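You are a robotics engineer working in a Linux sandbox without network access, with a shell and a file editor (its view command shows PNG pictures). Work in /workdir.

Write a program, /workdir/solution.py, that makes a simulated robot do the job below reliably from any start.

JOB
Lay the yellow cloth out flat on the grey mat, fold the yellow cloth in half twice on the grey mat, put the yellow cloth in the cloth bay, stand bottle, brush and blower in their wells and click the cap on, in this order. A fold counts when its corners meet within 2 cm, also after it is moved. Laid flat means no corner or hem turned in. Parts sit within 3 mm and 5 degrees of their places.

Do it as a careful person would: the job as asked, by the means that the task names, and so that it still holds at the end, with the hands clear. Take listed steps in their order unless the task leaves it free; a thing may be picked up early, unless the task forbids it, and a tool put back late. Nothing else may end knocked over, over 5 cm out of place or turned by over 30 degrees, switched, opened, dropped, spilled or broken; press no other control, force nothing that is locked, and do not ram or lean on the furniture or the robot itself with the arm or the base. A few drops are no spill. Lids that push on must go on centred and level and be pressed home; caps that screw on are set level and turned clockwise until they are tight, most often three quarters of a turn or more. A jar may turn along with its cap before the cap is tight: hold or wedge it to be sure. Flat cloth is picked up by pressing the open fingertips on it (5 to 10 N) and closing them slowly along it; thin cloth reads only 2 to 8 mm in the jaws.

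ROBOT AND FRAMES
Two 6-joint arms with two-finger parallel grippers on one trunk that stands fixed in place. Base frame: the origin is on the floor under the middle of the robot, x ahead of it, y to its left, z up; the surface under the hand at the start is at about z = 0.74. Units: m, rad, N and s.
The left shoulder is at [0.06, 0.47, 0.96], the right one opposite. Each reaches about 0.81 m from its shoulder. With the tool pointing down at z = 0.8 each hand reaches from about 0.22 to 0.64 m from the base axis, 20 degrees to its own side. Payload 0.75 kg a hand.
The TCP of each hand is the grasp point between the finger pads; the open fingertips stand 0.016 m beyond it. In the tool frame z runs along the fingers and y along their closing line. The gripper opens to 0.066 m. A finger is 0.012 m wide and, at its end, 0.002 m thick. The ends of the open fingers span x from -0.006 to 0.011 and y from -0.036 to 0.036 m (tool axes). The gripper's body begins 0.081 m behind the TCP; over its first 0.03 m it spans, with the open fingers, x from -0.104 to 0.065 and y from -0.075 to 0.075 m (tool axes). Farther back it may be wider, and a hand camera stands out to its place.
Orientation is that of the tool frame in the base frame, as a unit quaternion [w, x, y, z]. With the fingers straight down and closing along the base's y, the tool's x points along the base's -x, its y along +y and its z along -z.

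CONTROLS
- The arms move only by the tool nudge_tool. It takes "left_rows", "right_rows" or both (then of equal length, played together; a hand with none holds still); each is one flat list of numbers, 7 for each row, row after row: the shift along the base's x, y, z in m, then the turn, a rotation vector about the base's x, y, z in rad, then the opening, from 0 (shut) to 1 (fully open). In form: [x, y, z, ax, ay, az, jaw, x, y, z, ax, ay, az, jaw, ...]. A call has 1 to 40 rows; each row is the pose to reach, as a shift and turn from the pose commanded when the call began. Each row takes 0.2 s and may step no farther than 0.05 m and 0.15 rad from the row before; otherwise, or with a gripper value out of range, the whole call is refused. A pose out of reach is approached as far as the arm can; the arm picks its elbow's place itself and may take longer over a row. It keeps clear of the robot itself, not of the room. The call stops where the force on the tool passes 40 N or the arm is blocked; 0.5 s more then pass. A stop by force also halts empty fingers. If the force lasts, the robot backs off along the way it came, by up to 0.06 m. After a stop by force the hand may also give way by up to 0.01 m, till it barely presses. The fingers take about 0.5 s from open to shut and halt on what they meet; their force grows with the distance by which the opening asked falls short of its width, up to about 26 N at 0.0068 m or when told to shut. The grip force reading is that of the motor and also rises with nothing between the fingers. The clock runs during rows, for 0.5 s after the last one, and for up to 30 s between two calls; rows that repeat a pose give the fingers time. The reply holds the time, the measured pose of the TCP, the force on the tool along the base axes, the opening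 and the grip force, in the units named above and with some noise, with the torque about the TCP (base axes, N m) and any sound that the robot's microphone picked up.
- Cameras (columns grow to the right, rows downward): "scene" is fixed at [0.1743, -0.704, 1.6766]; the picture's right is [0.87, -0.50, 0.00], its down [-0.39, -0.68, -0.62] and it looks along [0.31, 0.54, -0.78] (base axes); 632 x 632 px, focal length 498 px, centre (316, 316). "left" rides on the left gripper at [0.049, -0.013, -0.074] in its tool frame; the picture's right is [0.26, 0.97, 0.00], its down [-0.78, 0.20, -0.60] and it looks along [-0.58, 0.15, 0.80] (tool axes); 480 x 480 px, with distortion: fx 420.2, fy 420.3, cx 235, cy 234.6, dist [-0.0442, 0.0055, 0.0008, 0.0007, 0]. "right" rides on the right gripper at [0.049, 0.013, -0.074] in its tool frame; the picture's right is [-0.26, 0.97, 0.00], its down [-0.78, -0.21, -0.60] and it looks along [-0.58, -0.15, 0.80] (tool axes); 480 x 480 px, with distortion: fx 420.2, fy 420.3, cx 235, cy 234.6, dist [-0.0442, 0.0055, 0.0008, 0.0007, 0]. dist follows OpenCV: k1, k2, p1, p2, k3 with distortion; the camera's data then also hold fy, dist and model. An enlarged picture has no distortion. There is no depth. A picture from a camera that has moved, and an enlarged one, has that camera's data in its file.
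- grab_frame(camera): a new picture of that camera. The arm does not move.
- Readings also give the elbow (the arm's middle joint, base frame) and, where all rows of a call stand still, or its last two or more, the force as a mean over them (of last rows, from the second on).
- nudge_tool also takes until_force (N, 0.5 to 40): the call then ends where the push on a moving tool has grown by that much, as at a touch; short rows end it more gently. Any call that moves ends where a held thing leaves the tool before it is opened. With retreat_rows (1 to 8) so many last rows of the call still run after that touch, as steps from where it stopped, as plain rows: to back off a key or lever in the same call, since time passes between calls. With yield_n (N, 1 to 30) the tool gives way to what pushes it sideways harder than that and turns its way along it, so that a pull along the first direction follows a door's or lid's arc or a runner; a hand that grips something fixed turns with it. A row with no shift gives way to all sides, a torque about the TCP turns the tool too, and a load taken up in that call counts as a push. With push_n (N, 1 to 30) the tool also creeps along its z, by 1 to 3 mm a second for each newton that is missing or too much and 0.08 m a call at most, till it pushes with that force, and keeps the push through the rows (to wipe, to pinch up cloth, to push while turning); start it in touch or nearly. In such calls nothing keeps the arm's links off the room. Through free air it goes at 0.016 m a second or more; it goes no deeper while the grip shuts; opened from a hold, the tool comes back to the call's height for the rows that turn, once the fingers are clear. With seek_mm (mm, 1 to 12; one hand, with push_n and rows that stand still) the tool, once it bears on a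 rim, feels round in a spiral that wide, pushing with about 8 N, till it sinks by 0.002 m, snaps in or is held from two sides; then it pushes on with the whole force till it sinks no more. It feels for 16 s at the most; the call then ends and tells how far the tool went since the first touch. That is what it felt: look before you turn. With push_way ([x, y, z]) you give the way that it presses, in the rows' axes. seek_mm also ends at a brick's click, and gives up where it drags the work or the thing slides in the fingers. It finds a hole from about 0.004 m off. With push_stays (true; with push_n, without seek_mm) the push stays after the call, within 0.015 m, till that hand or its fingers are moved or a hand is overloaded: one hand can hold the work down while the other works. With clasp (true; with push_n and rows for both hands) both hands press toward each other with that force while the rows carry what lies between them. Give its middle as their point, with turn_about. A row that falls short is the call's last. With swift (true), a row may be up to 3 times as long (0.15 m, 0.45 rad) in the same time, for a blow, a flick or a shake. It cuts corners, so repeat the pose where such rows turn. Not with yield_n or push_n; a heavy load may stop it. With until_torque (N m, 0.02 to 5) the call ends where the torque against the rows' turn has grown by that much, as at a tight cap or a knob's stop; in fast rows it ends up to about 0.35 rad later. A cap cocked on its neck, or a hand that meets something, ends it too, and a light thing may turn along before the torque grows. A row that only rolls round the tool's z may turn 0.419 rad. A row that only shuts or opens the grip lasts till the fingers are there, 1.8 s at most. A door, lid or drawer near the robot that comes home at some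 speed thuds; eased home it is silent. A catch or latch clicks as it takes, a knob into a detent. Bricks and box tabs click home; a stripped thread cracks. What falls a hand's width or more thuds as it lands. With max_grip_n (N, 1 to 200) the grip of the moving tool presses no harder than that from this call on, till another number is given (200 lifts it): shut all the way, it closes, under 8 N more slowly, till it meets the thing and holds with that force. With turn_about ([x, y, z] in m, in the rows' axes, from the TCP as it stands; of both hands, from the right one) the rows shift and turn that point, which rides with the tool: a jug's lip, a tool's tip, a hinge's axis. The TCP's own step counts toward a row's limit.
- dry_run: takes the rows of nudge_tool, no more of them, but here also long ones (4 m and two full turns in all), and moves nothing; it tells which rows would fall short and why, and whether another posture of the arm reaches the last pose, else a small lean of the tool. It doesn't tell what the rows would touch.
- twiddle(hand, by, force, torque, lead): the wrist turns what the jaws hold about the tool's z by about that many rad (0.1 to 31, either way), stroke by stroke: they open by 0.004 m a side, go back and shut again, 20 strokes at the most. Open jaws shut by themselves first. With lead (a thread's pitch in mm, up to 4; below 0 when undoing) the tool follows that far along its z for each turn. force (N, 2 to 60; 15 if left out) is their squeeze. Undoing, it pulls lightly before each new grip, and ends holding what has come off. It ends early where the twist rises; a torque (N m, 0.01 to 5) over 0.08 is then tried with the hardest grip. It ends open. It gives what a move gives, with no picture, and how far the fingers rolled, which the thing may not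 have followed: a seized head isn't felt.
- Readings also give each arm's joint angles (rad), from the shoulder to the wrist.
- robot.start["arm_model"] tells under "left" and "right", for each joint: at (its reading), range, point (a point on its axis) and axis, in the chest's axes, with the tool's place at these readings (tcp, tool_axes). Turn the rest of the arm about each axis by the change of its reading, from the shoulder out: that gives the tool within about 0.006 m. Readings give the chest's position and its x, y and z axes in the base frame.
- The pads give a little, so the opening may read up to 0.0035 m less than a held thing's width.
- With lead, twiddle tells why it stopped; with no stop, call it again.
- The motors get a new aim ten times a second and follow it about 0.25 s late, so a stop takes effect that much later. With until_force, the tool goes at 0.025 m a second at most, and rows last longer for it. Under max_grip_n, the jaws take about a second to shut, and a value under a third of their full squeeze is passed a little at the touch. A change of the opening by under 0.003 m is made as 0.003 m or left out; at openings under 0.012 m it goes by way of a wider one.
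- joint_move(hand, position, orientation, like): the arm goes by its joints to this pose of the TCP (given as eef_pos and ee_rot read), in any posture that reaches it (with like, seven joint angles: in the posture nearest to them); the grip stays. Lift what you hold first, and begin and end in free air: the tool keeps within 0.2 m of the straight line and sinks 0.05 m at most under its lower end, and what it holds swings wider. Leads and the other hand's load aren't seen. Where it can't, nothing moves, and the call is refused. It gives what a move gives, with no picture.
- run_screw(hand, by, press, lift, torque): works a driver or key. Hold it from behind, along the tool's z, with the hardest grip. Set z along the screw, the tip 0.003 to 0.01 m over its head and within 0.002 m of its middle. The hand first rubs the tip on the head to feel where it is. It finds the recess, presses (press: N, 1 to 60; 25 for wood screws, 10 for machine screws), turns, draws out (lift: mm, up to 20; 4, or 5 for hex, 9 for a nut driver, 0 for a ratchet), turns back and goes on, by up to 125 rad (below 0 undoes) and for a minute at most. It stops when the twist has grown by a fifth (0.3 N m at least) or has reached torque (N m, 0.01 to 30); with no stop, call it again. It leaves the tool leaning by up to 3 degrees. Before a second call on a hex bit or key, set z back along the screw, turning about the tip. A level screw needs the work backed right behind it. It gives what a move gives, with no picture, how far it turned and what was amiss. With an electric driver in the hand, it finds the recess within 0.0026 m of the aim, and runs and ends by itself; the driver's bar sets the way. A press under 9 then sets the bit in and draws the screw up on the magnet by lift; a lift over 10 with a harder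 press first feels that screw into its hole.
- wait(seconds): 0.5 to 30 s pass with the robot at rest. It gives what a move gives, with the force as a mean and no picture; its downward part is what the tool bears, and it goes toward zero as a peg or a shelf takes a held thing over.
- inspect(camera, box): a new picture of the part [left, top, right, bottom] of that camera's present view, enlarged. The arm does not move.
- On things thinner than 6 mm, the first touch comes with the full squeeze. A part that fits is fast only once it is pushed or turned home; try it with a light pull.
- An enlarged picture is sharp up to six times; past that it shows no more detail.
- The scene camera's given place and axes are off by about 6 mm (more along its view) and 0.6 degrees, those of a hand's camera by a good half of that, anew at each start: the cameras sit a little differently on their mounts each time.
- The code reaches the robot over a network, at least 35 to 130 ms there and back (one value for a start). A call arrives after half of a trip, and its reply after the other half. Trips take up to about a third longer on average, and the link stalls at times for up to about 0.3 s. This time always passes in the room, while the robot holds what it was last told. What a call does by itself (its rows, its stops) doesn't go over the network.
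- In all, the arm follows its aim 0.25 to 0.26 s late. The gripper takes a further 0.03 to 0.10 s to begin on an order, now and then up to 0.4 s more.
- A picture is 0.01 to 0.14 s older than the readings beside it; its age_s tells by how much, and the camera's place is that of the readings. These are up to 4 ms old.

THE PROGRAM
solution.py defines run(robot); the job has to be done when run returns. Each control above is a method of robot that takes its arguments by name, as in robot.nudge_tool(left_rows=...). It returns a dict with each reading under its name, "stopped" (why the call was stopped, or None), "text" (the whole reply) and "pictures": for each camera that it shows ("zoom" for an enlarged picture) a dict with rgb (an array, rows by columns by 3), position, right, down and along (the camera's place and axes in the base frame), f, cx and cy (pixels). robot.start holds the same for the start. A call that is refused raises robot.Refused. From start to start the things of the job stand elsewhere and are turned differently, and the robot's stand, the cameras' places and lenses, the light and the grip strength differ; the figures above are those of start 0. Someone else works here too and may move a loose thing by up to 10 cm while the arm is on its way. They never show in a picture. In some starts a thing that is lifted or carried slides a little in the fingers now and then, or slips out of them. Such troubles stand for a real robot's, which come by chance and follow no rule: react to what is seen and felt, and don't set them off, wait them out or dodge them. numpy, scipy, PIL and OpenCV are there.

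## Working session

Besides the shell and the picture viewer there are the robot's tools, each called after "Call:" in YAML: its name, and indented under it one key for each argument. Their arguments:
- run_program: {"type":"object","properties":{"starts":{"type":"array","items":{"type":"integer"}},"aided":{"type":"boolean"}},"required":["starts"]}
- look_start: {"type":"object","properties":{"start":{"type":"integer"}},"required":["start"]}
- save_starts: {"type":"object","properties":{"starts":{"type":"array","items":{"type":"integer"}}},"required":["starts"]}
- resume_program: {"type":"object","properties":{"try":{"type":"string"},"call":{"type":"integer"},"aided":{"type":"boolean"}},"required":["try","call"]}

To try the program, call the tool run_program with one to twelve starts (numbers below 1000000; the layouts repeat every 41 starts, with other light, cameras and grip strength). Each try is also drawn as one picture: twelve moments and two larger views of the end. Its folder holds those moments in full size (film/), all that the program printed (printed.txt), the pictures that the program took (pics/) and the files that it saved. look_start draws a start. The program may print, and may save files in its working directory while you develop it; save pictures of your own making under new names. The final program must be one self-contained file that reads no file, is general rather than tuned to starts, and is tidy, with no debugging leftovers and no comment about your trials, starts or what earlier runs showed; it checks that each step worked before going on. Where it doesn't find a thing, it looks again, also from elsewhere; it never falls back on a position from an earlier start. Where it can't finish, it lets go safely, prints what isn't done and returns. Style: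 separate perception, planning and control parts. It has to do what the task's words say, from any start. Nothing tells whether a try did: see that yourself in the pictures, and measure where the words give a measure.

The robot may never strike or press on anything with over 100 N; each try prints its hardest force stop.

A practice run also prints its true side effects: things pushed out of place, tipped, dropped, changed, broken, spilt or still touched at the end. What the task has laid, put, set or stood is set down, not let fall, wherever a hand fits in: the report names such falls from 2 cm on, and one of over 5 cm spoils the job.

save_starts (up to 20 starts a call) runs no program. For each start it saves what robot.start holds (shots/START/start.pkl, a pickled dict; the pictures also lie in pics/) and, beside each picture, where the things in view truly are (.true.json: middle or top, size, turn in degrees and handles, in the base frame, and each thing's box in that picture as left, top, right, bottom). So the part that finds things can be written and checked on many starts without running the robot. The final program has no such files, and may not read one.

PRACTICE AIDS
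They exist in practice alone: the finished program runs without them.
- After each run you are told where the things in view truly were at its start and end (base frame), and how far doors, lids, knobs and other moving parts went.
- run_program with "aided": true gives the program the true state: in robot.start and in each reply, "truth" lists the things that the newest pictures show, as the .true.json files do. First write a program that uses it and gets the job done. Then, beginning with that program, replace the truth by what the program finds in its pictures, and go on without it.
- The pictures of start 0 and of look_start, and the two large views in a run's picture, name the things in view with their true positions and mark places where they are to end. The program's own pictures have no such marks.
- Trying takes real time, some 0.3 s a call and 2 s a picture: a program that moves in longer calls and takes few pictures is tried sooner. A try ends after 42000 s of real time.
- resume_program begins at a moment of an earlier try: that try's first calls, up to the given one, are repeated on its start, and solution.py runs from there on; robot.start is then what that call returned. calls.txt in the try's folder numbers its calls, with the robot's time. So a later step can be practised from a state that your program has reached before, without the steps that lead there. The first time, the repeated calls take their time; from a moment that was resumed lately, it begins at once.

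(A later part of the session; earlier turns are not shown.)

```bash
cd /workdir; cat src/a_head.py src/m_control.py
```

```text
"""Pack the screen cleaning kit: spread and fold the cloth, stow it, stand the parts, click the cap on.

The file has five parts: the known shapes, kinematics, perception, planning, and control with the job itself.
All poses are true poses in a frame whose table top is z = TABLE; the arms' readings are mapped into it by a
calibration that the program makes from its own pictures.
"""
from copy import copy
from itertools import islice, permutations, product, tee

import cv2
import numpy as np
from scipy import ndimage
from scipy.optimize import least_squares
from scipy.spatial.transform import Rotation

HANDS = ("left", "right")
UP = np.array([0.0, 0.0, 1.0])

# ======================================================================================================
# Known shapes (m)
# ======================================================================================================
TABLE = 0.74
BOARD_TOP = 0.748
BAY_FLOOR = 0.752
CASE_TOP = 0.776
MAT_HALF = 0.2
CLOTH_SIDE = 0.315
STRIP_WIDTH = 0.153  # of the cloth folded once
LEAFLET_HALF, LEAFLET_LEAN, LEAFLET_TOP = 0.21, 0.35, TABLE + 0.27
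PLATFORM_FRONT, PLATFORM_TOP = 0.21, 0.835  # the robot's own platform
# In the case's frame the origin is the middle of the cloth bay and x points to the wells.
BOARD_BOX = (-0.176, 0.164, -0.13, 0.13)
CASE_BOX = (-0.102, 0.160, -0.103, 0.103)
BAY_HALF = 0.099
BLOCK_BOX = (0.099, 0.157, -0.1, 0.1)
WELLS = {"bottle": (0.128, 0.062, 0.0168), "brush": (0.128, 0.004, 0.0103), "blower": (0.128, -0.058, 0.0208)}
# The parts are solids of revolution. Rings from the foot up: height, radius, and the colour from there to the next ring.
PROFILES = {
    "bottle": [(0, 0.0148, "white"), (0.0015, 0.016, "white"), (0.03, 0.016, "teal"), (0.0665, 0.016, "white"),
               (0.073, 0.016, "white"), (0.0792, 0.0128, "white"), (0.0793, 0.0092, "white"), (0.0913, 0.0092, "white"),
               (0.0914, 0.006, "white"), (0.098, 0.006, "white"), (0.1025, 0.003, None)],
    "brush": [(0, 0.0084, "red"), (0.0012, 0.0095, "red"), (0.0474, 0.0095, "steel"), (0.0576, 0.0089, "bristle"),
              (0.0785, 0.0118, "bristle"), (0.084, 0.008, None)],
    "blower": [(0, 0.018, "black"), (0.0025, 0.02, "black"), (0.044, 0.02, "black"), (0.056, 0.017, "black"),
               (0.066, 0.0067, "orange"), (0.076, 0.0043, "orange"), (0.1, 0.002, None)],
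    "cap": [(0, 0.012, "teal"), (0.028, 0.012, None)]}
CAP_SEAT = 0.0792  # the height of the cap's rim on the bottle

JAW_SPAN = 0.066
TIP = np.array([0.004, 0.0, 0.016])  # middle of the fingertips in the tool frame
# Outline of the open +y finger as its camera sees it: inner edge, tip, outer edge.
FINGER = np.array([[-0.0211, 0.0379, -0.0455], [-0.0002, 0.0323, 0.0143], [0.0094, 0.0323, 0.0143],
                   [0.0094, 0.0347, 0.0143], [0.0186, 0.0533, -0.0305]])


class Failed(Exception):
    """A step could not be done."""
# ======================================================================================================
# Control: moving the arms and taking pictures
# ======================================================================================================
class Rig:
    """The robot. It follows paths of joint readings, with each joint's aim led by its sag and friction."""
    ROW_TIME, ROW_SHIFT, ROW_TURN, CALL_ROWS = 0.2, 0.048, 0.145, 40
    LEAD = 0.9  # the share of a joint's friction by which its aim leads it

    def __init__(self, robot):
        self.robot = robot
        self.calibration = self.room = None
        self.slack = {hand: np.zeros(6) for hand in HANDS}  # where each aim lies within its joint's friction, -1 to 1
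        self.load = {hand: None for hand in HANDS}
        self.sounds = []
        self.read(robot.start)
        self.jaw = {hand: float(np.clip(self.opening[hand] / JAW_SPAN, 0, 1)) for hand in HANDS}

    def read(self, reply):
        self.reply, self.clock = reply, reply["clock"]
        self.listen(reply)
        self.joints = {hand: read_joints(hand, reply) for hand in HANDS}
        if "commanded pose is now the measured one" in (reply.get("stopped") or ""):
            self.slack = {hand: -np.divide(*servo_lead(hand, self.joints[hand])) / self.LEAD for hand in HANDS}
        self.opening = {hand: reply[hand + "_opening"] for hand in HANDS}
        self.force = {hand: np.array(reply.get(hand + "_mean force", reply[hand + "_wrist_force"])) for hand in HANDS}

    def listen(self, reply):
        if reply.get("heard"):
            self.sounds.append(str(reply["heard"]))

    def arm(self, hand):
        return self.calibration.arm[hand] if self.calibration else ArmModel(hand, np.zeros(18))

    def tool(self, hand):
        return self.arm(hand).tool(self.joints[hand])

    def tip(self, hand):
        return self.tool(hand)(TIP)

    def view(self, camera, picture):
        view = View(camera, picture, self.joints, self.opening)
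        if self.calibration:
            view.pose = self.calibration.camera_pose(view)
        return view

    def look(self, camera, box=None):
        if box is None:
            reply = self.robot.grab_frame(camera=camera)
        else:
            reply = self.robot.inspect(camera=camera, box=[int(round(edge)) for edge in box])
        self.listen(reply)
        return self.view(camera, next(iter(reply["pictures"].values())))

    def magnify(self, view, point):
        """An enlarged picture of a point that the camera's last picture shows."""
        middle = np.clip(view.project(point), 40, view.size - 41)
        return self.look(view.camera, [*(middle - 40), *(middle + 40)])

    def wait(self, seconds):
        self.read(self.robot.wait(seconds=seconds))

    def bend(self, hand):
        """Take an arm out of its fully stretched posture, in which the tool cannot be steered: raise it, then let the forearm down."""
        for step in ([0, -0.45, 0, 0, 0, 0], [0, 0.06, 0.6, 0, -0.25, 0]):
            q = self.joints[hand] + step
            pose, angles = forward(hand, q), q * [SIDE[hand], 1, 1, SIDE[hand], 1, SIDE[hand]]
            self.read(self.robot.joint_move(hand=hand, position=pose.p.tolist(), like=np.insert(angles, 2, 0).tolist(),
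                                            orientation=np.roll(Rotation.from_matrix(pose.r).as_quat(), 1).tolist()))

    def aim(self, hand, q):
        sag, friction = servo_lead(hand, q)
        return q + sag + self.LEAD * friction * self.slack[hand]

    def timed(self, paths, speed):
        """The paths at one point a row, eased in and out."""
        costs = []
        for hand, path in paths.items():
            poses = [forward(hand, q) for q in path]
            gaps = np.array([a.gap(b) for a, b in zip(poses, poses[1:])])
            costs += [gaps[:, 0] / speed, gaps[:, 1] / min(0.65, 8 * speed), np.abs(np.diff(path, axis=0)).max(1) / 0.9]
        clock = np.r_[0, np.cumsum(np.max(costs, 0) / self.ROW_TIME + 1e-6)]
        ramp = 2.5 if speed > 0.06 else 1.0
        for count in range(1, 2000):
            pace = np.minimum(1, np.minimum(np.arange(count) + 1, count - np.arange(count)) / ramp)
            if pace.sum() >= clock[-1]:
                break
        places = np.interp(np.cumsum(pace) / pace.sum() * clock[-1], clock, np.arange(len(clock)))
        return {hand: resample(path, places) for hand, path in paths.items()}

    def play(self, tracks, jaws=None, **options):
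        """Send the hands through joint readings, one a row. `jaws`: an opening for each row, by hand."""
        count = len(next(iter(tracks.values())))
        aims = {}
        for hand, track in tracks.items():
            last = self.joints[hand]
            aims[hand] = [np.r_[self.aim(hand, last), self.jaw[hand]]]
            for q, jaw in zip(track, (jaws or {}).get(hand, [self.jaw[hand]] * count)):
                self.slack[hand] = np.clip(self.slack[hand] + (q - last) / 0.0012, -1, 1)
                aims[hand].append(np.r_[self.aim(hand, q), jaw])
                last = q
        places = [0.0]
        for k in range(count):
            gaps = np.array([forward(hand, rows[k]).gap(forward(hand, rows[k + 1])) for hand, rows in aims.items()])
            pieces = int((gaps / [self.ROW_SHIFT, self.ROW_TURN]).max()) + 1
            places += list(k + np.arange(1, pieces + 1) / pieces)
        aims = {hand: resample(rows, places) for hand, rows in aims.items()}
        for first in range(0, len(places) - 1, self.CALL_ROWS):
            rows = {}
            for hand, part in aims.items():
                origin = forward(hand, part[first])
                rows[hand] = [(pose.p - origin.p, rot_log(pose.r @ origin.r.T), row[6])
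                              for row in part[first + 1:first + 1 + self.CALL_ROWS] for pose in [forward(hand, row)]]
            if self.send(rows, **options):
                break
        return self.reply["stopped"]

    def send(self, rows, **options):
        """One call with rows of (shift, turn, opening) by hand. Gives why it was stopped, or None."""
        flat = {hand + "_rows": [float(v) for shift, turn, jaw in part for v in (*shift, *turn, np.clip(jaw, 0, 1))]
                for hand, part in rows.items()}
        self.read(self.robot.nudge_tool(**flat, **options))
        for hand, part in rows.items():
            self.jaw[hand] = float(part[-1][2])
        return self.reply["stopped"]

    def follow(self, paths, speed=0.2, hold=0, jaws=None, **options):
        """Follow paths together; `jaws` are openings taken up on the way."""
        tracks = {hand: np.vstack([track] + [track[-1]] * hold) for hand, track in self.timed(stretch_paths(paths), speed).items()}
        rows = {hand: [jaw] * len(tracks[hand]) for hand, jaw in (jaws or {}).items()}
        return self.play(tracks, rows, **options)

    def glide(self, poses, speed=0.15, **options):
        """Move along straight lines. `poses`: for each hand a list of the same length."""
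        last, counts = {hand: self.tool(hand) for hand in poses}, []
        for stage in zip(*poses.values()):
            counts.append(max(steps_between(last[hand], pose) for hand, pose in zip(poses, stage)))
            last = dict(zip(poses, stage))
        paths = {hand: straight_path(self.arm(hand), self.joints[hand], way, counts) for hand, way in poses.items()}
        if any(path is None for path in paths.values()):
            raise Failed("a pose is out of reach")
        return self.follow(paths, speed, **options)

    def shift(self, shifts, speed, jaws=None):
        """Shift each hand by the first of its shifts that it can reach; failing that, as far as the arm gets."""
        poses = {hand: next(([pose] for by in options for pose in [self.tool(hand).shifted(by)]
                             if straight_path(self.arm(hand), self.joints[hand], [pose]) is not None), None)
                 for hand, options in shifts.items()}
        try:
            if None not in poses.values():
                return self.glide(poses, speed, jaws=jaws)
        except Failed:
            pass
        return self.send({hand: [(t * options[0], LEVEL, (jaws or self.jaw)[hand]) for t in np.linspace(0.2, 1, 5)]
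                          for hand, options in shifts.items()})

    def withdraw(self, hands, by=0.055):
        """Draw the hands back along their fingers, and towards their shoulders if reach demands it."""
        self.shift({hand: [by * (share * unit(at_height(SHOULDER[hand] - tool.p, 0)) - tool.r[:, 2]) for share in np.arange(0, 1.6, 0.2)]
                    for hand in hands for tool in [self.tool(hand)]}, 0.08)

    def route(self, goals):
        """Stages of paths to the goals: both hands at once if they pass each other, else one after the other."""
        choices = [tee(free_paths(self.room, hand, self.joints[hand], goal, self.opening[hand], self.load[hand]), 1)[0]
                   for hand, goal in goals.items()]
        least = min(0.02, self.room.arms_apart(self.joints) - 0.003, self.room.arms_apart({**self.joints, **goals}) - 0.003)
        for count in (1, None):
            for paths in product(*(islice(copy(choice), count) for choice in choices)):
                paths = dict(zip(goals, paths))
                for groups in ([list(goals)], [[hand] for hand in goals], [[hand] for hand in reversed(goals)]):
                    joints, stages, gap = dict(self.joints), [], np.inf
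                    for group in groups:
                        stages.append(stretch_paths({hand: paths[hand] for hand in group}))
                        for step in zip(*stages[-1].values()):
                            joints.update(zip(group, step))
                            gap = min(gap, self.room.arms_apart(joints))
                    if gap >= least:
                        return stages
        return None

    def travel(self, goals, speed=0.22, jaws=None, **options):
        """Go to joint readings by a free way, if need be by way of the resting poses."""
        if not goals:
            return
        stages = self.route(goals)
        for hand in goals:
            detour = None if stages else self.route({hand: resting_joints(self.room, hand)})
            if detour:
                self.follow(detour[0], speed)
                stages = self.route(goals)
        if not stages:
            raise Failed("the arms have no free way")
        for stage in stages:
            if self.follow(stage, speed, jaws={hand: jaw for hand, jaw in (jaws or {}).items() if hand in stage}, **options):
                raise Failed("an arm was stopped on its way: " + self.reply["stopped"])

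    def settle(self, poses, within=0.001, tries=4):
        """Correct the hands' poses in free air until they are there."""
        for _ in range(tries):
            goals = {hand: self.arm(hand).joints(pose, self.joints[hand]) for hand, pose in poses.items()
                     if np.dot(self.tool(hand).gap(pose), [1, 0.06]) > within}
            goals = {hand: np.array([q, q]) for hand, q in goals.items() if q is not None}
            if not goals:
                break
            self.play(goals)

    def grip(self, jaws, rows=1, **options):
        """Bring the jaws to these openings, evenly over so many rows, with the arms still."""
        return self.send({hand: [(np.zeros(3), np.zeros(3), value) for value in np.linspace(self.jaw[hand], jaw, rows + 1)[1:]]
                          for hand, jaw in jaws.items()}, **options)

    def sight(self, targets, distance, **how):
        """Pictures of a target from each named hand."""
        goals = {}
        for hand, target in targets.items():
            others = {**self.joints, **goals} if goals or len(targets) == 1 else None
            goal = plan_view(self.room, hand, target, distance, others, load=self.load[hand], **how)
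            if goal is not None:
                goals[hand] = goal
        return self.look_from(goals)

    def look_from(self, goals):
        """Take the hands to these joint readings, and a picture from each."""
        self.travel(goals, hold=1, jaws={hand: 1.0 for hand in goals if self.load[hand] is None})
        return [self.learn(hand) for hand in goals]

    def learn(self, hand):
        """A picture from a hand. As long as the case is untouched, it also improves the calibration."""
        view = self.look(hand)
        if self.room.pushed_case is None:
            self.calibration.add(view)
        return view

    def rest(self, *hands):
        self.travel({hand: resting_joints(self.room, hand) for hand in hands})
```

```bash
cd /workdir; cat src/n_cloth.py
```

```text
# ======================================================================================================
# Control: the cloth
# ======================================================================================================
class ClothWork:
    """Spreads, folds and stows the cloth."""

    def __init__(self, rig):
        self.rig, self.room, self.calibration = rig, rig.room, rig.calibration
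        self.middle = self.calibration.mat([0.0, 0.3, TABLE])  # where the cloth is looked for first
        self.worn, self.opposite = [], False  # where corners were last let go, and whether they were opposite ones
        self.turned = False  # whether the last lay turned the cloth over, which leaves the held hem folded on top
        self.missed = LEVEL  # where a close look last failed to show a tip
        self.views = []  # each hand's last picture for an outline
        self.held = {}  # by hand: the bearing that the held tip points to, from the bearing that the hand faces

    # ------------------------------------------------------------------------------------------ looking
    def outline(self, hands=HANDS, distance=0.46, z=TABLE + 0.002):
        """The cloth's outline, from as many pictures as it takes to see all round it."""
        rig, views = self.rig, []
        elsewhere = [self.calibration.mat([x, y, TABLE]) for x, y in ((0, 0), (0, 0.35), (0, -0.3), (0, 0.6), (0.25, 0.35))]
        targets = {hand: self.middle - 0.03 * unit(at_height(self.middle - SHOULDER[hand], 0)) for hand in hands}
        for tries in range(8):
            views += rig.sight(targets, distance, swing=0.4 * (tries % 3 - 1) * (tries > 1))
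            outline = Outline(views, self.calibration, z)
            if not outline.found and not elsewhere:
                break
            wanted = [elsewhere.pop(0)] if not outline.found else [
                gap for gap in outline.gaps() if all(norm(gap - rig.tip(hand)) > 0.12 for hand in self.held)]
            if outline.found:
                self.middle, self.views = outline.centre, list({view.camera: view for view in views}.values())
                if not wanted or tries >= 3:
                    return outline
            targets = {min(hands, key=lambda hand: norm(point - SHOULDER[hand])): point for point in wanted[::-1]}
        raise Failed("the cloth is not to be seen")

    def close_look(self, *hands, z=TABLE + 0.004):
        return Outline([self.rig.look(hand) for hand in hands], self.calibration, z)

    def turned_in(self, square):
        """The places of the corners that an enlarged picture shows cut short."""
        rig, places, self.angles = self.rig, set(), []
        for view, place in product(self.views + [rig.look("scene")], (0, 16, 32, 48)):
            corner = square.rim[place]
            if square.lack[place] < 0.02 and top_view(view, circle(*corner[:2], 0.012, TABLE, 6), self.calibration.arm)[1].all():
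                angle = Outline([rig.magnify(view, corner)], self.calibration, detail=corner).bluntness(corner)
                self.angles.append((place, view.camera, angle))
                if angle is not None and angle > (2.27 if view.camera == "scene" else 2.53):
                    places.add(place)
        return sorted(places)

    # ------------------------------------------------------------------------------------------ holding
    def holds(self):
        return {hand: Hold.of(hand, self.rig.tool(hand)) for hand in self.held}

    def grips(self, hand):
        return 0.0006 < self.rig.opening[hand] < 0.012

    def approach(self, holds, jaws=None):
        """Bring the hands over their holds, open unless `jaws` says otherwise; an idle hand gets out of the way."""
        goals = {hand: self.rig.arm(hand).joints(hover_over(hold)) for hand, hold in holds.items()}
        goals.update({hand: resting_joints(self.room, hand) for hand in HANDS if hand not in holds and hand not in self.held})
        self.rig.travel(goals, hold=1, jaws=jaws or {hand: 1.0 for hand in holds})

    def touch(self, holds, jaws, push):
        """From the hover, set the fingertips down and press."""
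        rig = self.rig
        rig.glide({hand: [hold.pose.shifted(0.016 * UP)] for hand, hold in holds.items()}, 0.08, jaws=jaws)
        rig.settle({hand: hold.pose.shifted(0.013 * UP) for hand, hold in holds.items()}, 0.002, 2)
        rig.glide({hand: [hold.pose.shifted(0.002 * UP)] for hand, hold in holds.items()}, 0.05)
        rig.grip(jaws, 3, push_n=push, push_way=[0, 0, -1])

    def pinch(self, holds, jaws, push=6.0, rows=4):
        """Press the fingertips down and close them over so many rows."""
        rig = self.rig
        self.touch(holds, jaws, push)
        for _ in range(2):
            closing = {hand: [(1e-4 * (k % 2) * UP, LEVEL, max(0, rig.jaw[hand] * (1 - (k + 1) / rows))) for k in range(rows + 2)]
                       for hand in holds}
            if not rig.send(closing):
                break
        self.held.update({hand: 0.0 for hand in holds})

    def slide_jaws(self, stays, jaw, rows, still=1, rise=0.0, lean=0.0, **options):
        """Open or shut the jaws while one finger keeps its place: the one on the side `stays`, by hand.

        Meanwhile that finger rises by `rise`, and the hand leans towards it by `lean`."""
        rig, tracks, jaws = self.rig, {}, {}
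        times = np.minimum(1, np.arange(1, rows + still + 1) / rows)
        for hand, way in stays.items():
            start, first = Hold.of(hand, rig.tool(hand)), max(rig.jaw[hand], rig.opening[hand] / JAW_SPAN)
            side = np.sign(start.pose.r[:, 1] @ way)
            pivot = start.tip + side * max(first * JAW_SPAN, 0.003) / 2 * start.pose.r[:, 1]
            tracks[hand], jaws[hand] = [], first + times * (jaw - first)
            for t, opening in zip(times, jaws[hand] * JAW_SPAN):
                hold = start.at(start.tip, start.lean + lean * t ** 2 * way)
                hold = hold.at(pivot + t ** 2 * rise * UP - side * max(opening, 0.003) / 2 * hold.pose.r[:, 1])
                tracks[hand].append(rig.arm(hand).joints(hold.pose, rig.joints[hand]))
            if any(q is None for q in tracks[hand]):
                return rig.grip({hand: jaw for hand in stays}, rows, **options)
        return rig.play({hand: np.array(track) for hand, track in tracks.items()}, jaws, **options)

    def pinch_tips(self, tips, turn=0.0):
        """Pinch tips of the cloth, after a close look at each; a pinch that comes up empty is tried wider."""
        rig = self.rig
        joints = rig.joints if self.held else None
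        plans = {hand: plan_tip_pinch(self.room, hand, tip, turn, joints) for hand, tip in tips.items()}
        if None in plans.values():
            raise Failed("a corner is out of reach")
        holds = {hand: plan[0] for hand, plan in plans.items()}
        self.approach(holds)
        for hand, tip in tips.items():
            close = Outline([rig.look(hand)], self.calibration)
            near = [other for other in (close.tips if close.found else []) if norm(other.point - tip.point) < 0.025]
            if near:
                shift = min(near, key=lambda other: norm(other.point - tip.point) - 0.01 * other.score).point - tip.point
                moved = holds[hand].at(holds[hand].tip + shift)
                holds[hand] = moved if rig.arm(hand).joints(moved.pose) is not None else holds[hand]
            elif (not close.found or norm(close.points - tip.point).min() > 0.035) and norm(tip.point - self.missed) > 0.02:
                self.missed = tip.point
                raise Failed("the corner is no longer there")
        self.pinch(holds, {hand: tip.opening / JAW_SPAN for hand, tip in tips.items()})
        again = {hand: hold.at(hold.tip - 0.011 * tips[hand].out) for hand, hold in holds.items() if not self.grips(hand)}
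        if again:
            rig.withdraw(again, 0.02)
            self.pinch(again, {hand: tips[hand].opening / JAW_SPAN + 0.12 for hand in again}, 8.0)
        if not all(self.grips(hand) for hand in holds):
            raise Failed("a pinch came up empty")
        self.held.update({hand: bearing(tip.out) - holds[hand].facing for hand, tip in tips.items()})

    def carry(self, stages, speed=0.14):
        """Move the holding hands through stages; fails if the cloth leaves one of them."""
        rig = self.rig
        poses = plan_carry(self.room, rig.joints, stages)
        for _ in range(3):
            stopped = rig.glide(poses, speed)
            if not all(self.grips(hand) for hand in poses):
                raise Failed("the cloth slipped out")
            if not stopped:
                return
            reached = np.sum([[rig.tool(hand).gap(pose)[0] for pose in way] for hand, way in poses.items()], 0).argmin()
            poses = {hand: way[min(reached + 1, len(way) - 1):] for hand, way in poses.items()}
        raise Failed("the hands were stopped: " + stopped)

    def lay(self, ends, way, length, travel, trail, fullness=1.6, speed=0.11):
        """Lift the cloth clear, and lay it along `way` until the hands are at `ends`."""
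        for less in np.arange(0, 0.12, 0.015):
            stages = lay_stages(ends, way, length, travel - less, trail, fullness)
            if can_hold(self.room, stages[0]):
                break
        rising = blend(self.holds(), stages[0], 0.15)
        self.carry([{hand: hold.at(at_height(hold.tip, stages[0][hand].tip[2])) for hand, hold in rising.items()}, stages[0]])
        self.rig.wait(0.8)
        self.carry(stages[1:], speed)

    def release(self, jaw, away=None):
        """Open the holding hands, each moving `away` meanwhile, and draw them back along their fingers."""
        rig, hands = self.rig, list(self.held)
        self.held = {}
        if away:
            rig.shift({hand: [away[hand]] for hand in hands}, 0.03, {hand: jaw for hand in hands})
        else:
            rig.grip({hand: jaw for hand in hands}, 2)
        rig.withdraw(hands)

    def put_down(self):
        """After a failure: lower what is still held to the table, and let go."""
        empty = {hand: self.held.pop(hand) for hand in list(self.held) if not self.grips(hand)}
        if empty:
            self.rig.grip({hand: 0.5 for hand in empty})
            self.rig.withdraw(empty)
        if len(self.held) == 1:
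            self.rig.rest(*(hand for hand in HANDS if hand not in self.held))
        holds = self.holds()
        if holds:
            middle = np.mean([hold.tip for hold in holds.values()], 0)
            height = middle[2] - TABLE
            goal = np.array([self.calibration.mat.p[0] - 0.08, 0.0 if len(holds) == 2 else -0.1 * SIDE[next(iter(holds))], 0.0])
            shift = at_height(goal - middle, 0) * min(1.0, height / 0.1) if height > 0.03 else LEVEL
            self.carry([{hand: hold.at(at_height(hold.tip + shift, TABLE + 0.012)) for hand, hold in holds.items()}])
            self.worn = [self.rig.tip(hand) for hand in holds]
            self.release(0.6)

    # ---------------------------------------------------------------------------------------- spreading
    def span(self):
        return norm(self.rig.tip("left") - self.rig.tip("right"))

    def corner_holds(self, middle, way, span, height):
        """Holds for two corners that lead the cloth along `way`, each hand turned as its corner would have it."""
        holds = {}
        for hand, hold in self.holds().items():
            tip = at_height(middle - SIDE[hand] * span / 2 * LEFTWARD, TABLE + height)
            facing = hold.facing + wrap(bearing(way - SIDE[hand] * LEFTWARD) - hold.facing - self.held[hand])
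            home = bearing(tip - SHOULDER[hand])
            holds[hand] = Hold(tip, np.clip(facing, home - 2.2, home + 2.2))
        return holds

    def take_from_heap(self, outline):
        """Draw the likeliest corner out to the right, and take the end of the hem that trails from it as well."""
        rig, mat = self.rig, self.calibration.mat
        hand, tip = first_corner(self.room, outline, self.worn)
        self.pinch_tips({hand: tip})
        place = np.array([mat.p[0] - 0.07, -0.03, TABLE])
        if hand == "left":
            self.drag("left", place + 0.012 * UP, 0.1)
            self.release(0.6)
            self.middle = place + 0.12 * LEFTWARD
            self.pinch_tips({"right": self.outline(["left"], 0.4).tip_near(place - 0.02 * LEFTWARD)})
        for hang in (True,) if self.worn else (False, True):
            self.drag("right", place - (0.17 if hang else 0.07) * LEFTWARD + 0.07 * UP, 0.07, 0.5 * LEFTWARD, hang)
            self.middle = at_height(rig.tip("right") + 0.17 * LEFTWARD, TABLE)
            outline = self.outline(["left"], 0.42)
            tip = second_corner(self.room, outline, rig.tip("right"), rig.joints, hang)
            if tip is not None:
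                self.pinch_tips({"left": tip})
                return outline
        raise Failed("no second corner is in reach")

    def drag(self, hand, goal, lift, lean=LEVEL, hang=False):
        """Lift a held tip and draw it to the goal, where it points to the right. With `hang`, the cloth first hangs from it."""
        hold = self.holds()[hand]
        home = bearing(goal - SHOULDER[hand])
        end = Hold(goal, np.clip(hold.facing + wrap(-np.pi / 2 - hold.facing - self.held[hand]), home - 1.9, home + 1.9), lean)
        if hang:
            self.lay({hand: end}, -LEFTWARD, 0.29, 0.36, 0.0, speed=0.16)
        else:
            ways = [hold.towards(end, t) for t in (0.25, 0.7)]
            self.carry([{hand: way.at(at_height(way.tip, TABLE + lift))} for way in ways] + [{hand: end}])

    def stretch(self, middle, way):
        """Draw the two held corners apart until the cloth between them is taut. Gives their distance."""
        self.carry([self.corner_holds(middle, way, max(0.2, min(self.span(), 0.27)), 0.1)])
        for _ in range(10):
            before = self.span()
            self.rig.grip({"left": 0.0}, 10, push_n=3, push_way=[0, 1, 0])
            if not all(self.grips(hand) for hand in HANDS):
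                raise Failed("the cloth slipped out")
            if self.span() < before + 0.006 or self.span() > 0.35:
                break
        return self.span()

    def spread_once(self, outline, square):
        """Take two corners, let the cloth hang from them, and lay it down again, with each face up in turn.

        What is turned under comes on top when the cloth is turned over, and there it unrolls as it trails."""
        if square is not None:
            candidates = side_candidates(outline, square, self.worn, self.turned)
        elif self.opposite:
            candidates = apex_candidates(outline, self.worn)
        elif not self.worn or Sheet(outline).excess(CLOTH_SIDE, STRIP_WIDTH) < 0.03:
            candidates = []  # an untouched heap, or doubled cloth that would stay so between two hands
        else:
            candidates = edge_candidates(outline, self.worn, self.turned)
        tips, self.opposite = choose_pair(self.room, candidates, outline.centre), False
< truncated lines 254-284 >
...irsts, shut = {hand: first for hand, (first, _) in strokes.items()}, {hand: 0.0 for hand in strokes}
        self.approach(firsts, shut)
        self.touch(firsts, shut, 5.0)
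        for _ in range(3):
            rig.glide({hand: [last.at(at_height(last.tip, rig.tip(hand)[2])).pose] for hand, (_, last) in strokes.items()},
                      0.05, push_n=5.0, push_way=[0, 0, -1])
            if all(norm((rig.tip(hand) - last.tip)[:2]) < 0.002 for hand, (_, last) in strokes.items()):
                break
        rig.glide({hand: [rig.tool(hand).shifted(0.015 * UP), hover_over(last)] for hand, (_, last) in strokes.items()}, 0.1)

    def draw(self, outline, square, middle):
        """Draw the cloth over the mat. That pulls out its pleats, and unrolls what is turned under at its trailing end."""
        self.stroke(plan_drag(self.room, outline, square, middle))
        self.worn, self.middle = [point + middle - square.pose.p for point in self.worn], middle

    def unskew(self, outline, square, skew):
        self.stroke(plan_unskew(self.room, outline, square, skew))

    def on_mat(self, points):
        return np.abs(self.calibration.mat.inv()(points)[:, :2]).max() < MAT_HALF + 0.003

    def spread(self, deadline):
        """Lay the cloth and tidy it, again and again, until it is flat on the mat. Gives its outline."""
        draws, unskews, way, laid_skew, curled, trailed = 0, 0, 1, None, 0, {}
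        while self.rig.clock < deadline:
            outline = self.outline()
            trusted = -unit(np.mean(self.worn, 0) - outline.centre) if self.worn and not draws else way * AHEAD
            square = Square(outline, trusted) if outline.area > 0.62 * CLOTH_SIDE ** 2 else None
            square = square if square is not None and square.support > 0.3 else None
            faults = square.faults(0.008 + 0.0007 * draws) if square else []
            curls = self.turned_in(square) if square and square.support > 0.6 and not self.turned and curled < 2 else []
            faults += curls
            stuck = square is not None and any(square.lack[place] > max(0.0125, 0.8 * lack) for place, lack in trailed.items())
            trailed = {}
            try:
                if (square is None or self.turned or square.support < 0.42 or curls and draws >= 2 or stuck
                        or faults and square.lack.max() > (0.07, 0.05, 0.035, 0.02, 0)[min(draws, 4)]):
                    draws, unskews, way, laid_skew, curled = 0, 0, 1, None, curled + bool(curls and draws)
                    self.spread_once(outline, square)
                    continue
                laid_skew = square.skew if laid_skew is None else laid_skew
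                excess = square.skew + np.clip(0.8 * laid_skew, -0.0175, 0.0175)  # some of the skew comes back in folding
                if faults or (not draws and square.lack.max() > 0.006) or (draws < 6 and not self.on_mat(outline.points)):
                    worst = square.rim[max(faults, key=lambda place: square.lack[place])] if faults and draws else LEVEL
                    goals = {way: draw_goal(self.room, square, way, 0.01 + 2 * square.lack.max()) for way in (1, -1)}
                    way = 1 if worst[0] < square.pose.p[0] else -1
                    way = way if way * (goals[way] - square.pose.p)[0] > 0.012 else -way
                    draws += 1
                    self.draw(outline, square, goals[way])
                    trailed = {place: square.lack[place] for place in ((0, 48) if way > 0 else (16, 32)) if place in faults}
                elif abs(excess) > 0.016 and unskews < 2:
                    unskews += 1
                    self.unskew(outline, square, excess + 0.019 * np.sign(excess))
                else:
                    return outline
            except Failed as trouble:
                print("spreading:", trouble)
                self.put_down()
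        raise Failed("the cloth does not lie flat")

    # ------------------------------------------------------------------------------------------ folding
    def fold_first(self, outline):
        """Pinch the cloth at the middles of its left and right edges, lift it, turn it, and lay both halves down together.

        The strip then points at the robot, with its fold on the right."""
        sheet = Sheet(outline)
        near_right, far_right, far_left, near_left = sheet.corners
        edges = {"left": (near_left + far_left) / 2, "right": (near_right + far_right) / 2}
        drift = {"left": 0.001, "right": 0.0055}  # of a pinch, ahead
        points = {hand: edge + SIDE[hand] * 0.011 * sheet.across - drift[hand] * sheet.ahead for hand, edge in edges.items()}
        holds = plan_fold_pinches(self.room, points, np.pi / 2)
        self.approach(holds)
        if self.close_look(*HANDS).overlap(outline) < 0.4:
            raise Failed("the cloth is no longer there")
        self.pinch(holds, {hand: 0.55 for hand in HANDS})
        self.rig.shift({hand: [0.012 * UP] for hand in HANDS}, 0.02)
        if not all(self.grips(hand) for hand in holds):
            raise Failed("a pinch came up empty")
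        crease, turn = strip_place(self.room), wrap(np.pi - bearing(points["left"] - points["right"]))
        ends = {hand: Hold(crease + SIDE[hand] * self.span() / 2 * AHEAD + 0.008 * UP, hold.facing + turn) for hand, hold in holds.items()}
        self.lay(ends, -LEFTWARD, 0.142, 0.175, 0.45, 1.8)
        self.release(0.2, {hand: -0.004 * LEFTWARD for hand in HANDS})
        self.middle = crease + 0.065 * LEFTWARD

    def scoop(self, hand, scoop, skim):
        """From the hover, feel for the mat, skim over it in under the edge, and shut the upper finger on the cloth."""
        rig, floor = self.rig, 0.0
        rig.glide({hand: [scoop.pose(-0.016, 0.012)]}, 0.08)
        for _ in range(2):
            aim = floor - 0.003
            rig.glide({hand: [scoop.pose(-0.016, aim)]}, 0.04)
            floor = rig.tip(hand)[2] - scoop.pose(0, 0)(TIP)[2]
            if floor > aim + 0.0015:
                break
        for depth in (-0.013, scoop.depth / 2, scoop.depth):
            rig.glide({hand: [scoop.pose(depth, floor + skim + 0.25 * max(0, depth - 0.008))]}, 0.03)
        if self.slide_jaws({hand: -scoop.inward}, 0.0, 4, still=2, rise=0.003):
            rig.grip({hand: 0.0}, 2)
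        self.held[hand] = 0.0

    def clamp_corner(self, strip):
        """Clamp both layers of the strip's open near corner with the left hand. Gives the scoop.

        They lie too flat for that, so the right hand first gathers them into an arch."""
        rig, way, across, corner = self.rig, strip.ahead, strip.across, strip.corners[3]
        spare = np.clip(2 * (strip.sides[3] - STRIP_WIDTH), 0, 0.012)  # how far one layer may lie short of the other
        for look in (True, False):
            scoop = plan_scoop(self.room, "left", corner + 0.029 * way, -across, way, 0.03 + spare, 0.014 + spare)
            helper = Hold(scoop.edge - (0.027 + scoop.depth) * across, bearing(across), 0.45 * across)
            if look:
                rig.travel({"left": rig.arm("left").joints(scoop.hover), "right": rig.arm("right").joints(hover_over(helper))},
                           hold=1, jaws={"left": scoop.opening / JAW_SPAN, "right": 1.0})
                corner = self.close_look("right").corner(corner, -way, across)
                if corner is None:
                    raise Failed("the cloth is no longer there")
        self.touch({"right": helper}, {"right": 0.76}, 6.0)
        rig.grip({"right": 0.545}, 3)
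        self.scoop("left", scoop, 0.001)
        rig.shift({"right": [0.006 * UP]}, 0.03)
        rig.grip({"right": 1.0})
        rig.withdraw(["right"])
        if not self.grips("left"):
            raise Failed("a clamp came up empty")
        return scoop

    def fold_second(self, outline):
        """Turn the strip's near end over on to its far end, with a clamp on each side."""
        rig, strip = self.rig, Sheet(outline)
        way, across = strip.ahead, strip.across
        left = self.clamp_corner(strip)
        right = Scoop(strip.corners[0] + 0.024 * way, across, way, 0.036, 0.03, slant=0.0)
        self.pinch_edge("right", right.edge, across, right.opening / JAW_SPAN)
        rig.glide({"left": [rig.tool("left").shifted(0.008 * UP + 0.004 * across)],
                   "right": [plan_lean_over(self.room, "right", rig.tip("right") + 0.012 * UP - 0.002 * across, right)]}, 0.06)
        overhang = 0.024 * way + (0.011 + left.depth / 2) * across  # of the held corners beyond the left fingertips, in the end
        back, flips = plan_flips(self.room, rig.joints, {"left": left, "right": right}, strip.corners[2] - 0.008 * way - overhang)
        if back:
            rig.shift({hand: [-back * way] for hand in HANDS}, 0.05)
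        rig.glide({hand: poses[:13] for hand, poses in flips.items()}, 0.1)
        rig.glide({hand: [pose.shifted(0.005 * (UP - way)) for pose in poses[13:]] for hand, poses in flips.items()}, 0.06)
        self.meet_corner({hand: poses[-1] for hand, poses in flips.items()}, overhang, strip)
        if not all(self.grips(hand) for hand in HANDS):
            raise Failed("the cloth slipped out")
        self.let_out(left, right)
        self.middle = strip.centre + CLOTH_SIDE / 4 * way

    def meet_corner(self, poses, overhang, strip):
        """Shift both hands from about these poses, until the left one is seen to hold its corners over the far ones."""
        rig, planned, shift = self.rig, poses["left"](TIP), LEVEL
        for step in range(4):
            corner = far_corner(rig.look("left"), rig.tip("left") + overhang, strip.ahead, strip.across)
            miss = -0.015 * strip.ahead if corner is None else at_height(corner - overhang - rig.tip("left"), 0)
            if step and norm(miss) < 0.003:
                break
            wanted = at_height(rig.tip("left") + miss - planned, 0)
            wanted *= min(1.0, 0.04 / (norm(wanted) + 1e-9))
            shift = next((by for by in np.linspace(wanted, shift, 4) if all(
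                straight_path(rig.arm(hand), rig.joints[hand], [pose.shifted(by)]) is not None for hand, pose in poses.items())), shift)
            rig.glide({hand: [pose.shifted(shift)] for hand, pose in poses.items()}, 0.04, hold=1)

    def let_out(self, left, right):
        """Let the folded side go first, then the corners."""
        self.slip_out("right", right, 0.022)
        self.slip_out("left", left, 0.004)
        self.rig.shift({hand: [0.028 * UP + share * left.inward for share in (0, -0.01, -0.02)] for hand in HANDS}, 0.06)
        self.rig.withdraw(HANDS, 0.03)

    def slip_out(self, hand, scoop, rise):
        """Open a clamp a little, and draw it out sideways."""
        del self.held[hand]
        self.slide_jaws({hand: -scoop.inward}, 0.25, 3)
        self.rig.shift({hand: [rise * UP - (scoop.depth + 0.016) * unit(at_height(self.rig.tool(hand).r[:, 2], 0))]}, 0.04)

    def pinch_edge(self, hand, edge, inward, jaw):
        """Press one fingertip on the cloth and keep it there, while the other pushes the edge against it."""
        rig = self.rig
        for push in (6.0, 5.0, 7.0):
            self.approach({hand: plan_edge_pinch(self.room, hand, edge, inward, jaw * JAW_SPAN)})
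            offset = self.close_look(hand, z=TABLE + 0.008).offset(edge, -inward, 0.012)
            if offset is None:
                raise Failed("the cloth is no longer there")
            self.touch({hand: plan_edge_pinch(self.room, hand, edge - offset * inward, inward, jaw * JAW_SPAN)}, {hand: jaw}, push)
            self.slide_jaws({hand: inward}, 0.0, 7, still=2, lean=0.2)
            if self.grips(hand):
                self.held[hand] = 0.0
                return
            rig.shift({hand: [0.006 * UP]}, 0.03, {hand: max(0.3, rig.opening[hand] / JAW_SPAN)})
            rig.withdraw([hand], 0.04)
        raise Failed("a pinch came up empty")

    # ------------------------------------------------------------------------------------------ stowing
    def clamp_square(self, square):
        """Clamp all layers of the folded cloth at its closed corner, while the left hand holds it down if it can."""
        rig, corner, inward = self.rig, square.corners[0], unit(square.ahead + square.across)
        points = [corner + across * square.across + ahead * square.ahead for ahead in (0.075, 0.05, 0.025) for across in (0.11, 0.13)]
        pin = plan_pin(self.room, "left", points, -0.3 * square.across)
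        aside = rig.arm("left").joints(hover_over(pin)) if pin else resting_joints(self.room, "left")
        for look in (True, False):
            scoop = plan_scoop(self.room, "right", corner, inward, np.cross(inward, UP), 0.048, 0.034)
            if look:
                rig.travel({"right": rig.arm("right").joints(scoop.hover), "left": aside},
                           hold=1, jaws={"right": scoop.opening / JAW_SPAN, "left": 0.0})
                seen = self.close_look("right").corner(corner, -square.ahead, -square.across)
                if seen is None:
                    raise Failed("the cloth is no longer there")
                corner = (corner + seen) / 2 if norm(seen - corner) < 0.012 else seen
        if pin:
            self.touch({"left": pin}, {"left": 0.0}, 5.0)
        for skim in (0.001, -0.001, -0.002):
            if "right" in self.held:
                self.slip_out("right", scoop, 0.0)
                rig.glide({"right": [scoop.hover]}, 0.06, jaws={"right": scoop.opening / JAW_SPAN})
            self.scoop("right", scoop, skim)
            if 0.0028 < rig.opening["right"] < 0.011:  # the thickness of four layers
                break
        if pin:
            rig.withdraw(["left"], 0.08)
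        if not self.grips("right"):
            raise Failed("a clamp came up empty")

    def stow(self, outline):
        """Take the folded cloth by its closed corner, and draw it over the case's wall into the bay."""
        self.clamp_square(Sheet(outline))
        self.carry(stow_stages(self.room, self.holds()["right"]), 0.08)
        self.release(0.35, {"right": 0.004 * UP - 0.006 * unit(self.holds()["right"].lean)})
        self.middle = self.room.case([0, 0, TABLE])

    def take_back(self, outline):
        """Lift cloth that has come to lie badly on the case, and lay it on the mat."""
        case = self.room.case
        point = case(at_height(np.clip(case.inv()(outline.centre), -0.06, 0.06), BAY_FLOOR + 0.002))
        plan = plan_pinch(self.room, "right", point, 0.0, 1.6)
        if plan is None:
            raise Failed("the cloth is out of reach")
        self.approach({"right": plan[0]})
        self.pinch({"right": plan[0]}, {"right": 0.7})
        if not self.grips("right"):
            raise Failed("a pinch came up empty")
        self.drag("right", cloth_place(self.room, -1) + 0.012 * UP - 0.06 * LEFTWARD, 0.0, hang=True)
        self.release(0.6)
        self.middle = cloth_place(self.room, -1)
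```

```bash
cd /workdir; sed -n 250,288p src/n_cloth.py; cat src/q_job.py
```

```text
            candidates = []  # an untouched heap, or doubled cloth that would stay so between two hands
        else:
            candidates = edge_candidates(outline, self.worn, self.turned)
        tips, self.opposite = choose_pair(self.room, candidates, outline.centre), False
        if tips is None:
            self.turned = False
            outline = self.take_from_heap(outline)
        else:
            self.pinch_tips(tips, edge_turn(tips))
        out = AHEAD if leads_ahead(self.rig.tip("left"), self.rig.tip("right"), outline.centre) else -AHEAD
        middle = cloth_place(self.room, -1)
        span = 0.305 - sum(0.014 if tip.square else 0.022 for tip in (tips or {}).values())
        if square is None or tips is None or self.span() < span - 0.02:
            span = self.stretch(np.array([middle[0], -0.02, 0]), out) - 0.008
            if span > 0.33:
                self.carry([self.corner_holds(np.array([middle[0], -0.02, 0]) + 0.04 * out, out, span, 0.012)])
                self.worn, self.opposite = [self.rig.tip(hand) - 0.015 * SIDE[hand] * LEFTWARD for hand in HANDS], True
                self.turned = False
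                self.release(0.6)
                return
        self.turned = not self.turned
        way = -out if self.turned else out
        for end, travel in lay_places(self.room, way):
            ends = self.corner_holds(end, out, span - 0.006, 0.016 if self.turned else 0.006)
            if can_hold(self.room, ends):
                break
        self.lay(ends, way, 0.275 if self.turned else 0.285, travel, 0.3 * (way[0] < 0), 1.25, 0.15)
        self.worn = [end.tip + 0.01 * unit(way - SIDE[hand] * LEFTWARD) for hand, end in ends.items()]
        self.release(0.5)
        self.middle = at_height(end - 0.14 * way, TABLE)

    def stroke(self, strokes):
        """Press the shut fingertips down and slide them along."""
        rig = self.rig
        firsts, shut = {hand: first for hand, (first, _) in strokes.items()}, {hand: 0.0 for hand in strokes}
        self.approach(firsts, shut)
        self.touch(firsts, shut, 5.0)
        for _ in range(3):
            rig.glide({hand: [last.at(at_height(last.tip, rig.tip(hand)[2])).pose] for hand, (_, last) in strokes.items()},
# ======================================================================================================
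# The job
# ======================================================================================================
class Job:
    """The steps in their order. Each begins with a look at what the one before has left."""
    CLOTH_TIME = 1500  # s; after that the cloth is given up
    REFOLD_TIME = 1000  # s; after that a doubtful fold is let stand

    def __init__(self, robot):
        self.rig = Rig(robot)
        self.cloth = self.parts = None
        self.stage = 0  # of the cloth: 0 not folded, 1 folded once, 2 folded twice, 3 brought to the bay
        self.doubts = []
        self.undone = ["lay the cloth flat, fold it twice and put it in the bay"] + [
            f"stand the {name} in its well" for name in WELLS] + ["click the cap on"]

    def check_fold(self, outline, deep, what):
        """Fails unless the cloth has the outline of an even fold; late in the job, a fair one will do."""
        excess = Sheet(outline).excess(deep, STRIP_WIDTH)
        if excess > (0.018 if self.rig.clock < self.REFOLD_TIME else 0.06):
            self.stage = 0
            raise Failed(f"{what} is uneven")
        self.doubts += [f"{what} may be uneven"] * bool(excess > 0.018)

    def advance_cloth(self):
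        """The cloth's next step. Gives whether it is seen folded in the bay."""
        cloth, room = self.cloth, self.rig.room
        if self.stage == 0:
            self.doubts = []
            cloth.fold_first(cloth.spread(self.CLOTH_TIME))
        elif self.stage == 1:
            outline = cloth.outline(distance=0.38)
            self.check_fold(outline, CLOTH_SIDE - 0.003, "the first fold")
            cloth.fold_second(outline)
        elif self.stage == 2:
            self.parts.find_case()
            outline = cloth.outline(distance=0.3)
            self.check_fold(outline, STRIP_WIDTH + 0.002, "the second fold")
            cloth.stow(outline)
        else:
            self.parts.find_case()
            outline = cloth.outline(["right"], 0.3, BAY_FLOOR + 0.004)
            reach = np.abs(room.case.inv()(outline.points[outline.known])[:, :2]).max()
            if reach < BAY_HALF + 0.006 and Sheet(outline).excess(STRIP_WIDTH + 0.002, STRIP_WIDTH) < 0.03:
                return True
            self.stage = 0
            cloth.take_back(outline)
            raise Failed("it did not lie well in the bay")
        self.stage += 1
        return False

    def pack_cloth(self):
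        """A step that fails is tried again; cloth that is not as that step needs it is spread anew."""
        failures = 0
        while True:
            try:
                if self.advance_cloth():
                    break
                failures = 0
            except Failed as trouble:
                print("the cloth:", trouble)
                self.cloth.put_down()
                failures += 1
                if self.rig.clock > self.CLOTH_TIME or failures > 8:
                    raise
                self.stage = self.stage if failures < 4 else 0
        self.rig.room.bay_filled = True

    def do(self):
        self.parts = PartWork(self.rig, survey(self.rig))
        self.cloth = ClothWork(self.rig)
        self.parts.clear_the_way()
        self.pack_cloth()
        self.undone.pop(0)
        for name in PROFILES:
            self.parts.seat(name)
            self.undone.pop(0)

    def stand_clear(self):
        """Set down what is still held, and take the hands away."""
        for step in ([self.cloth.put_down, lambda: self.rig.rest(*HANDS)] if self.cloth else []):
            try:
                step()
            except (Failed, self.rig.robot.Refused) as trouble:
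                print("standing clear:", trouble)


def run(robot):
    job = Job(robot)
    try:
        job.do()
    except (Failed, robot.Refused) as trouble:
        print("Stopped:", trouble)
    job.stand_clear()
    print("; ".join(["Not done: " + ", ".join(job.undone) if job.undone else "Done"] + job.doubts))
```

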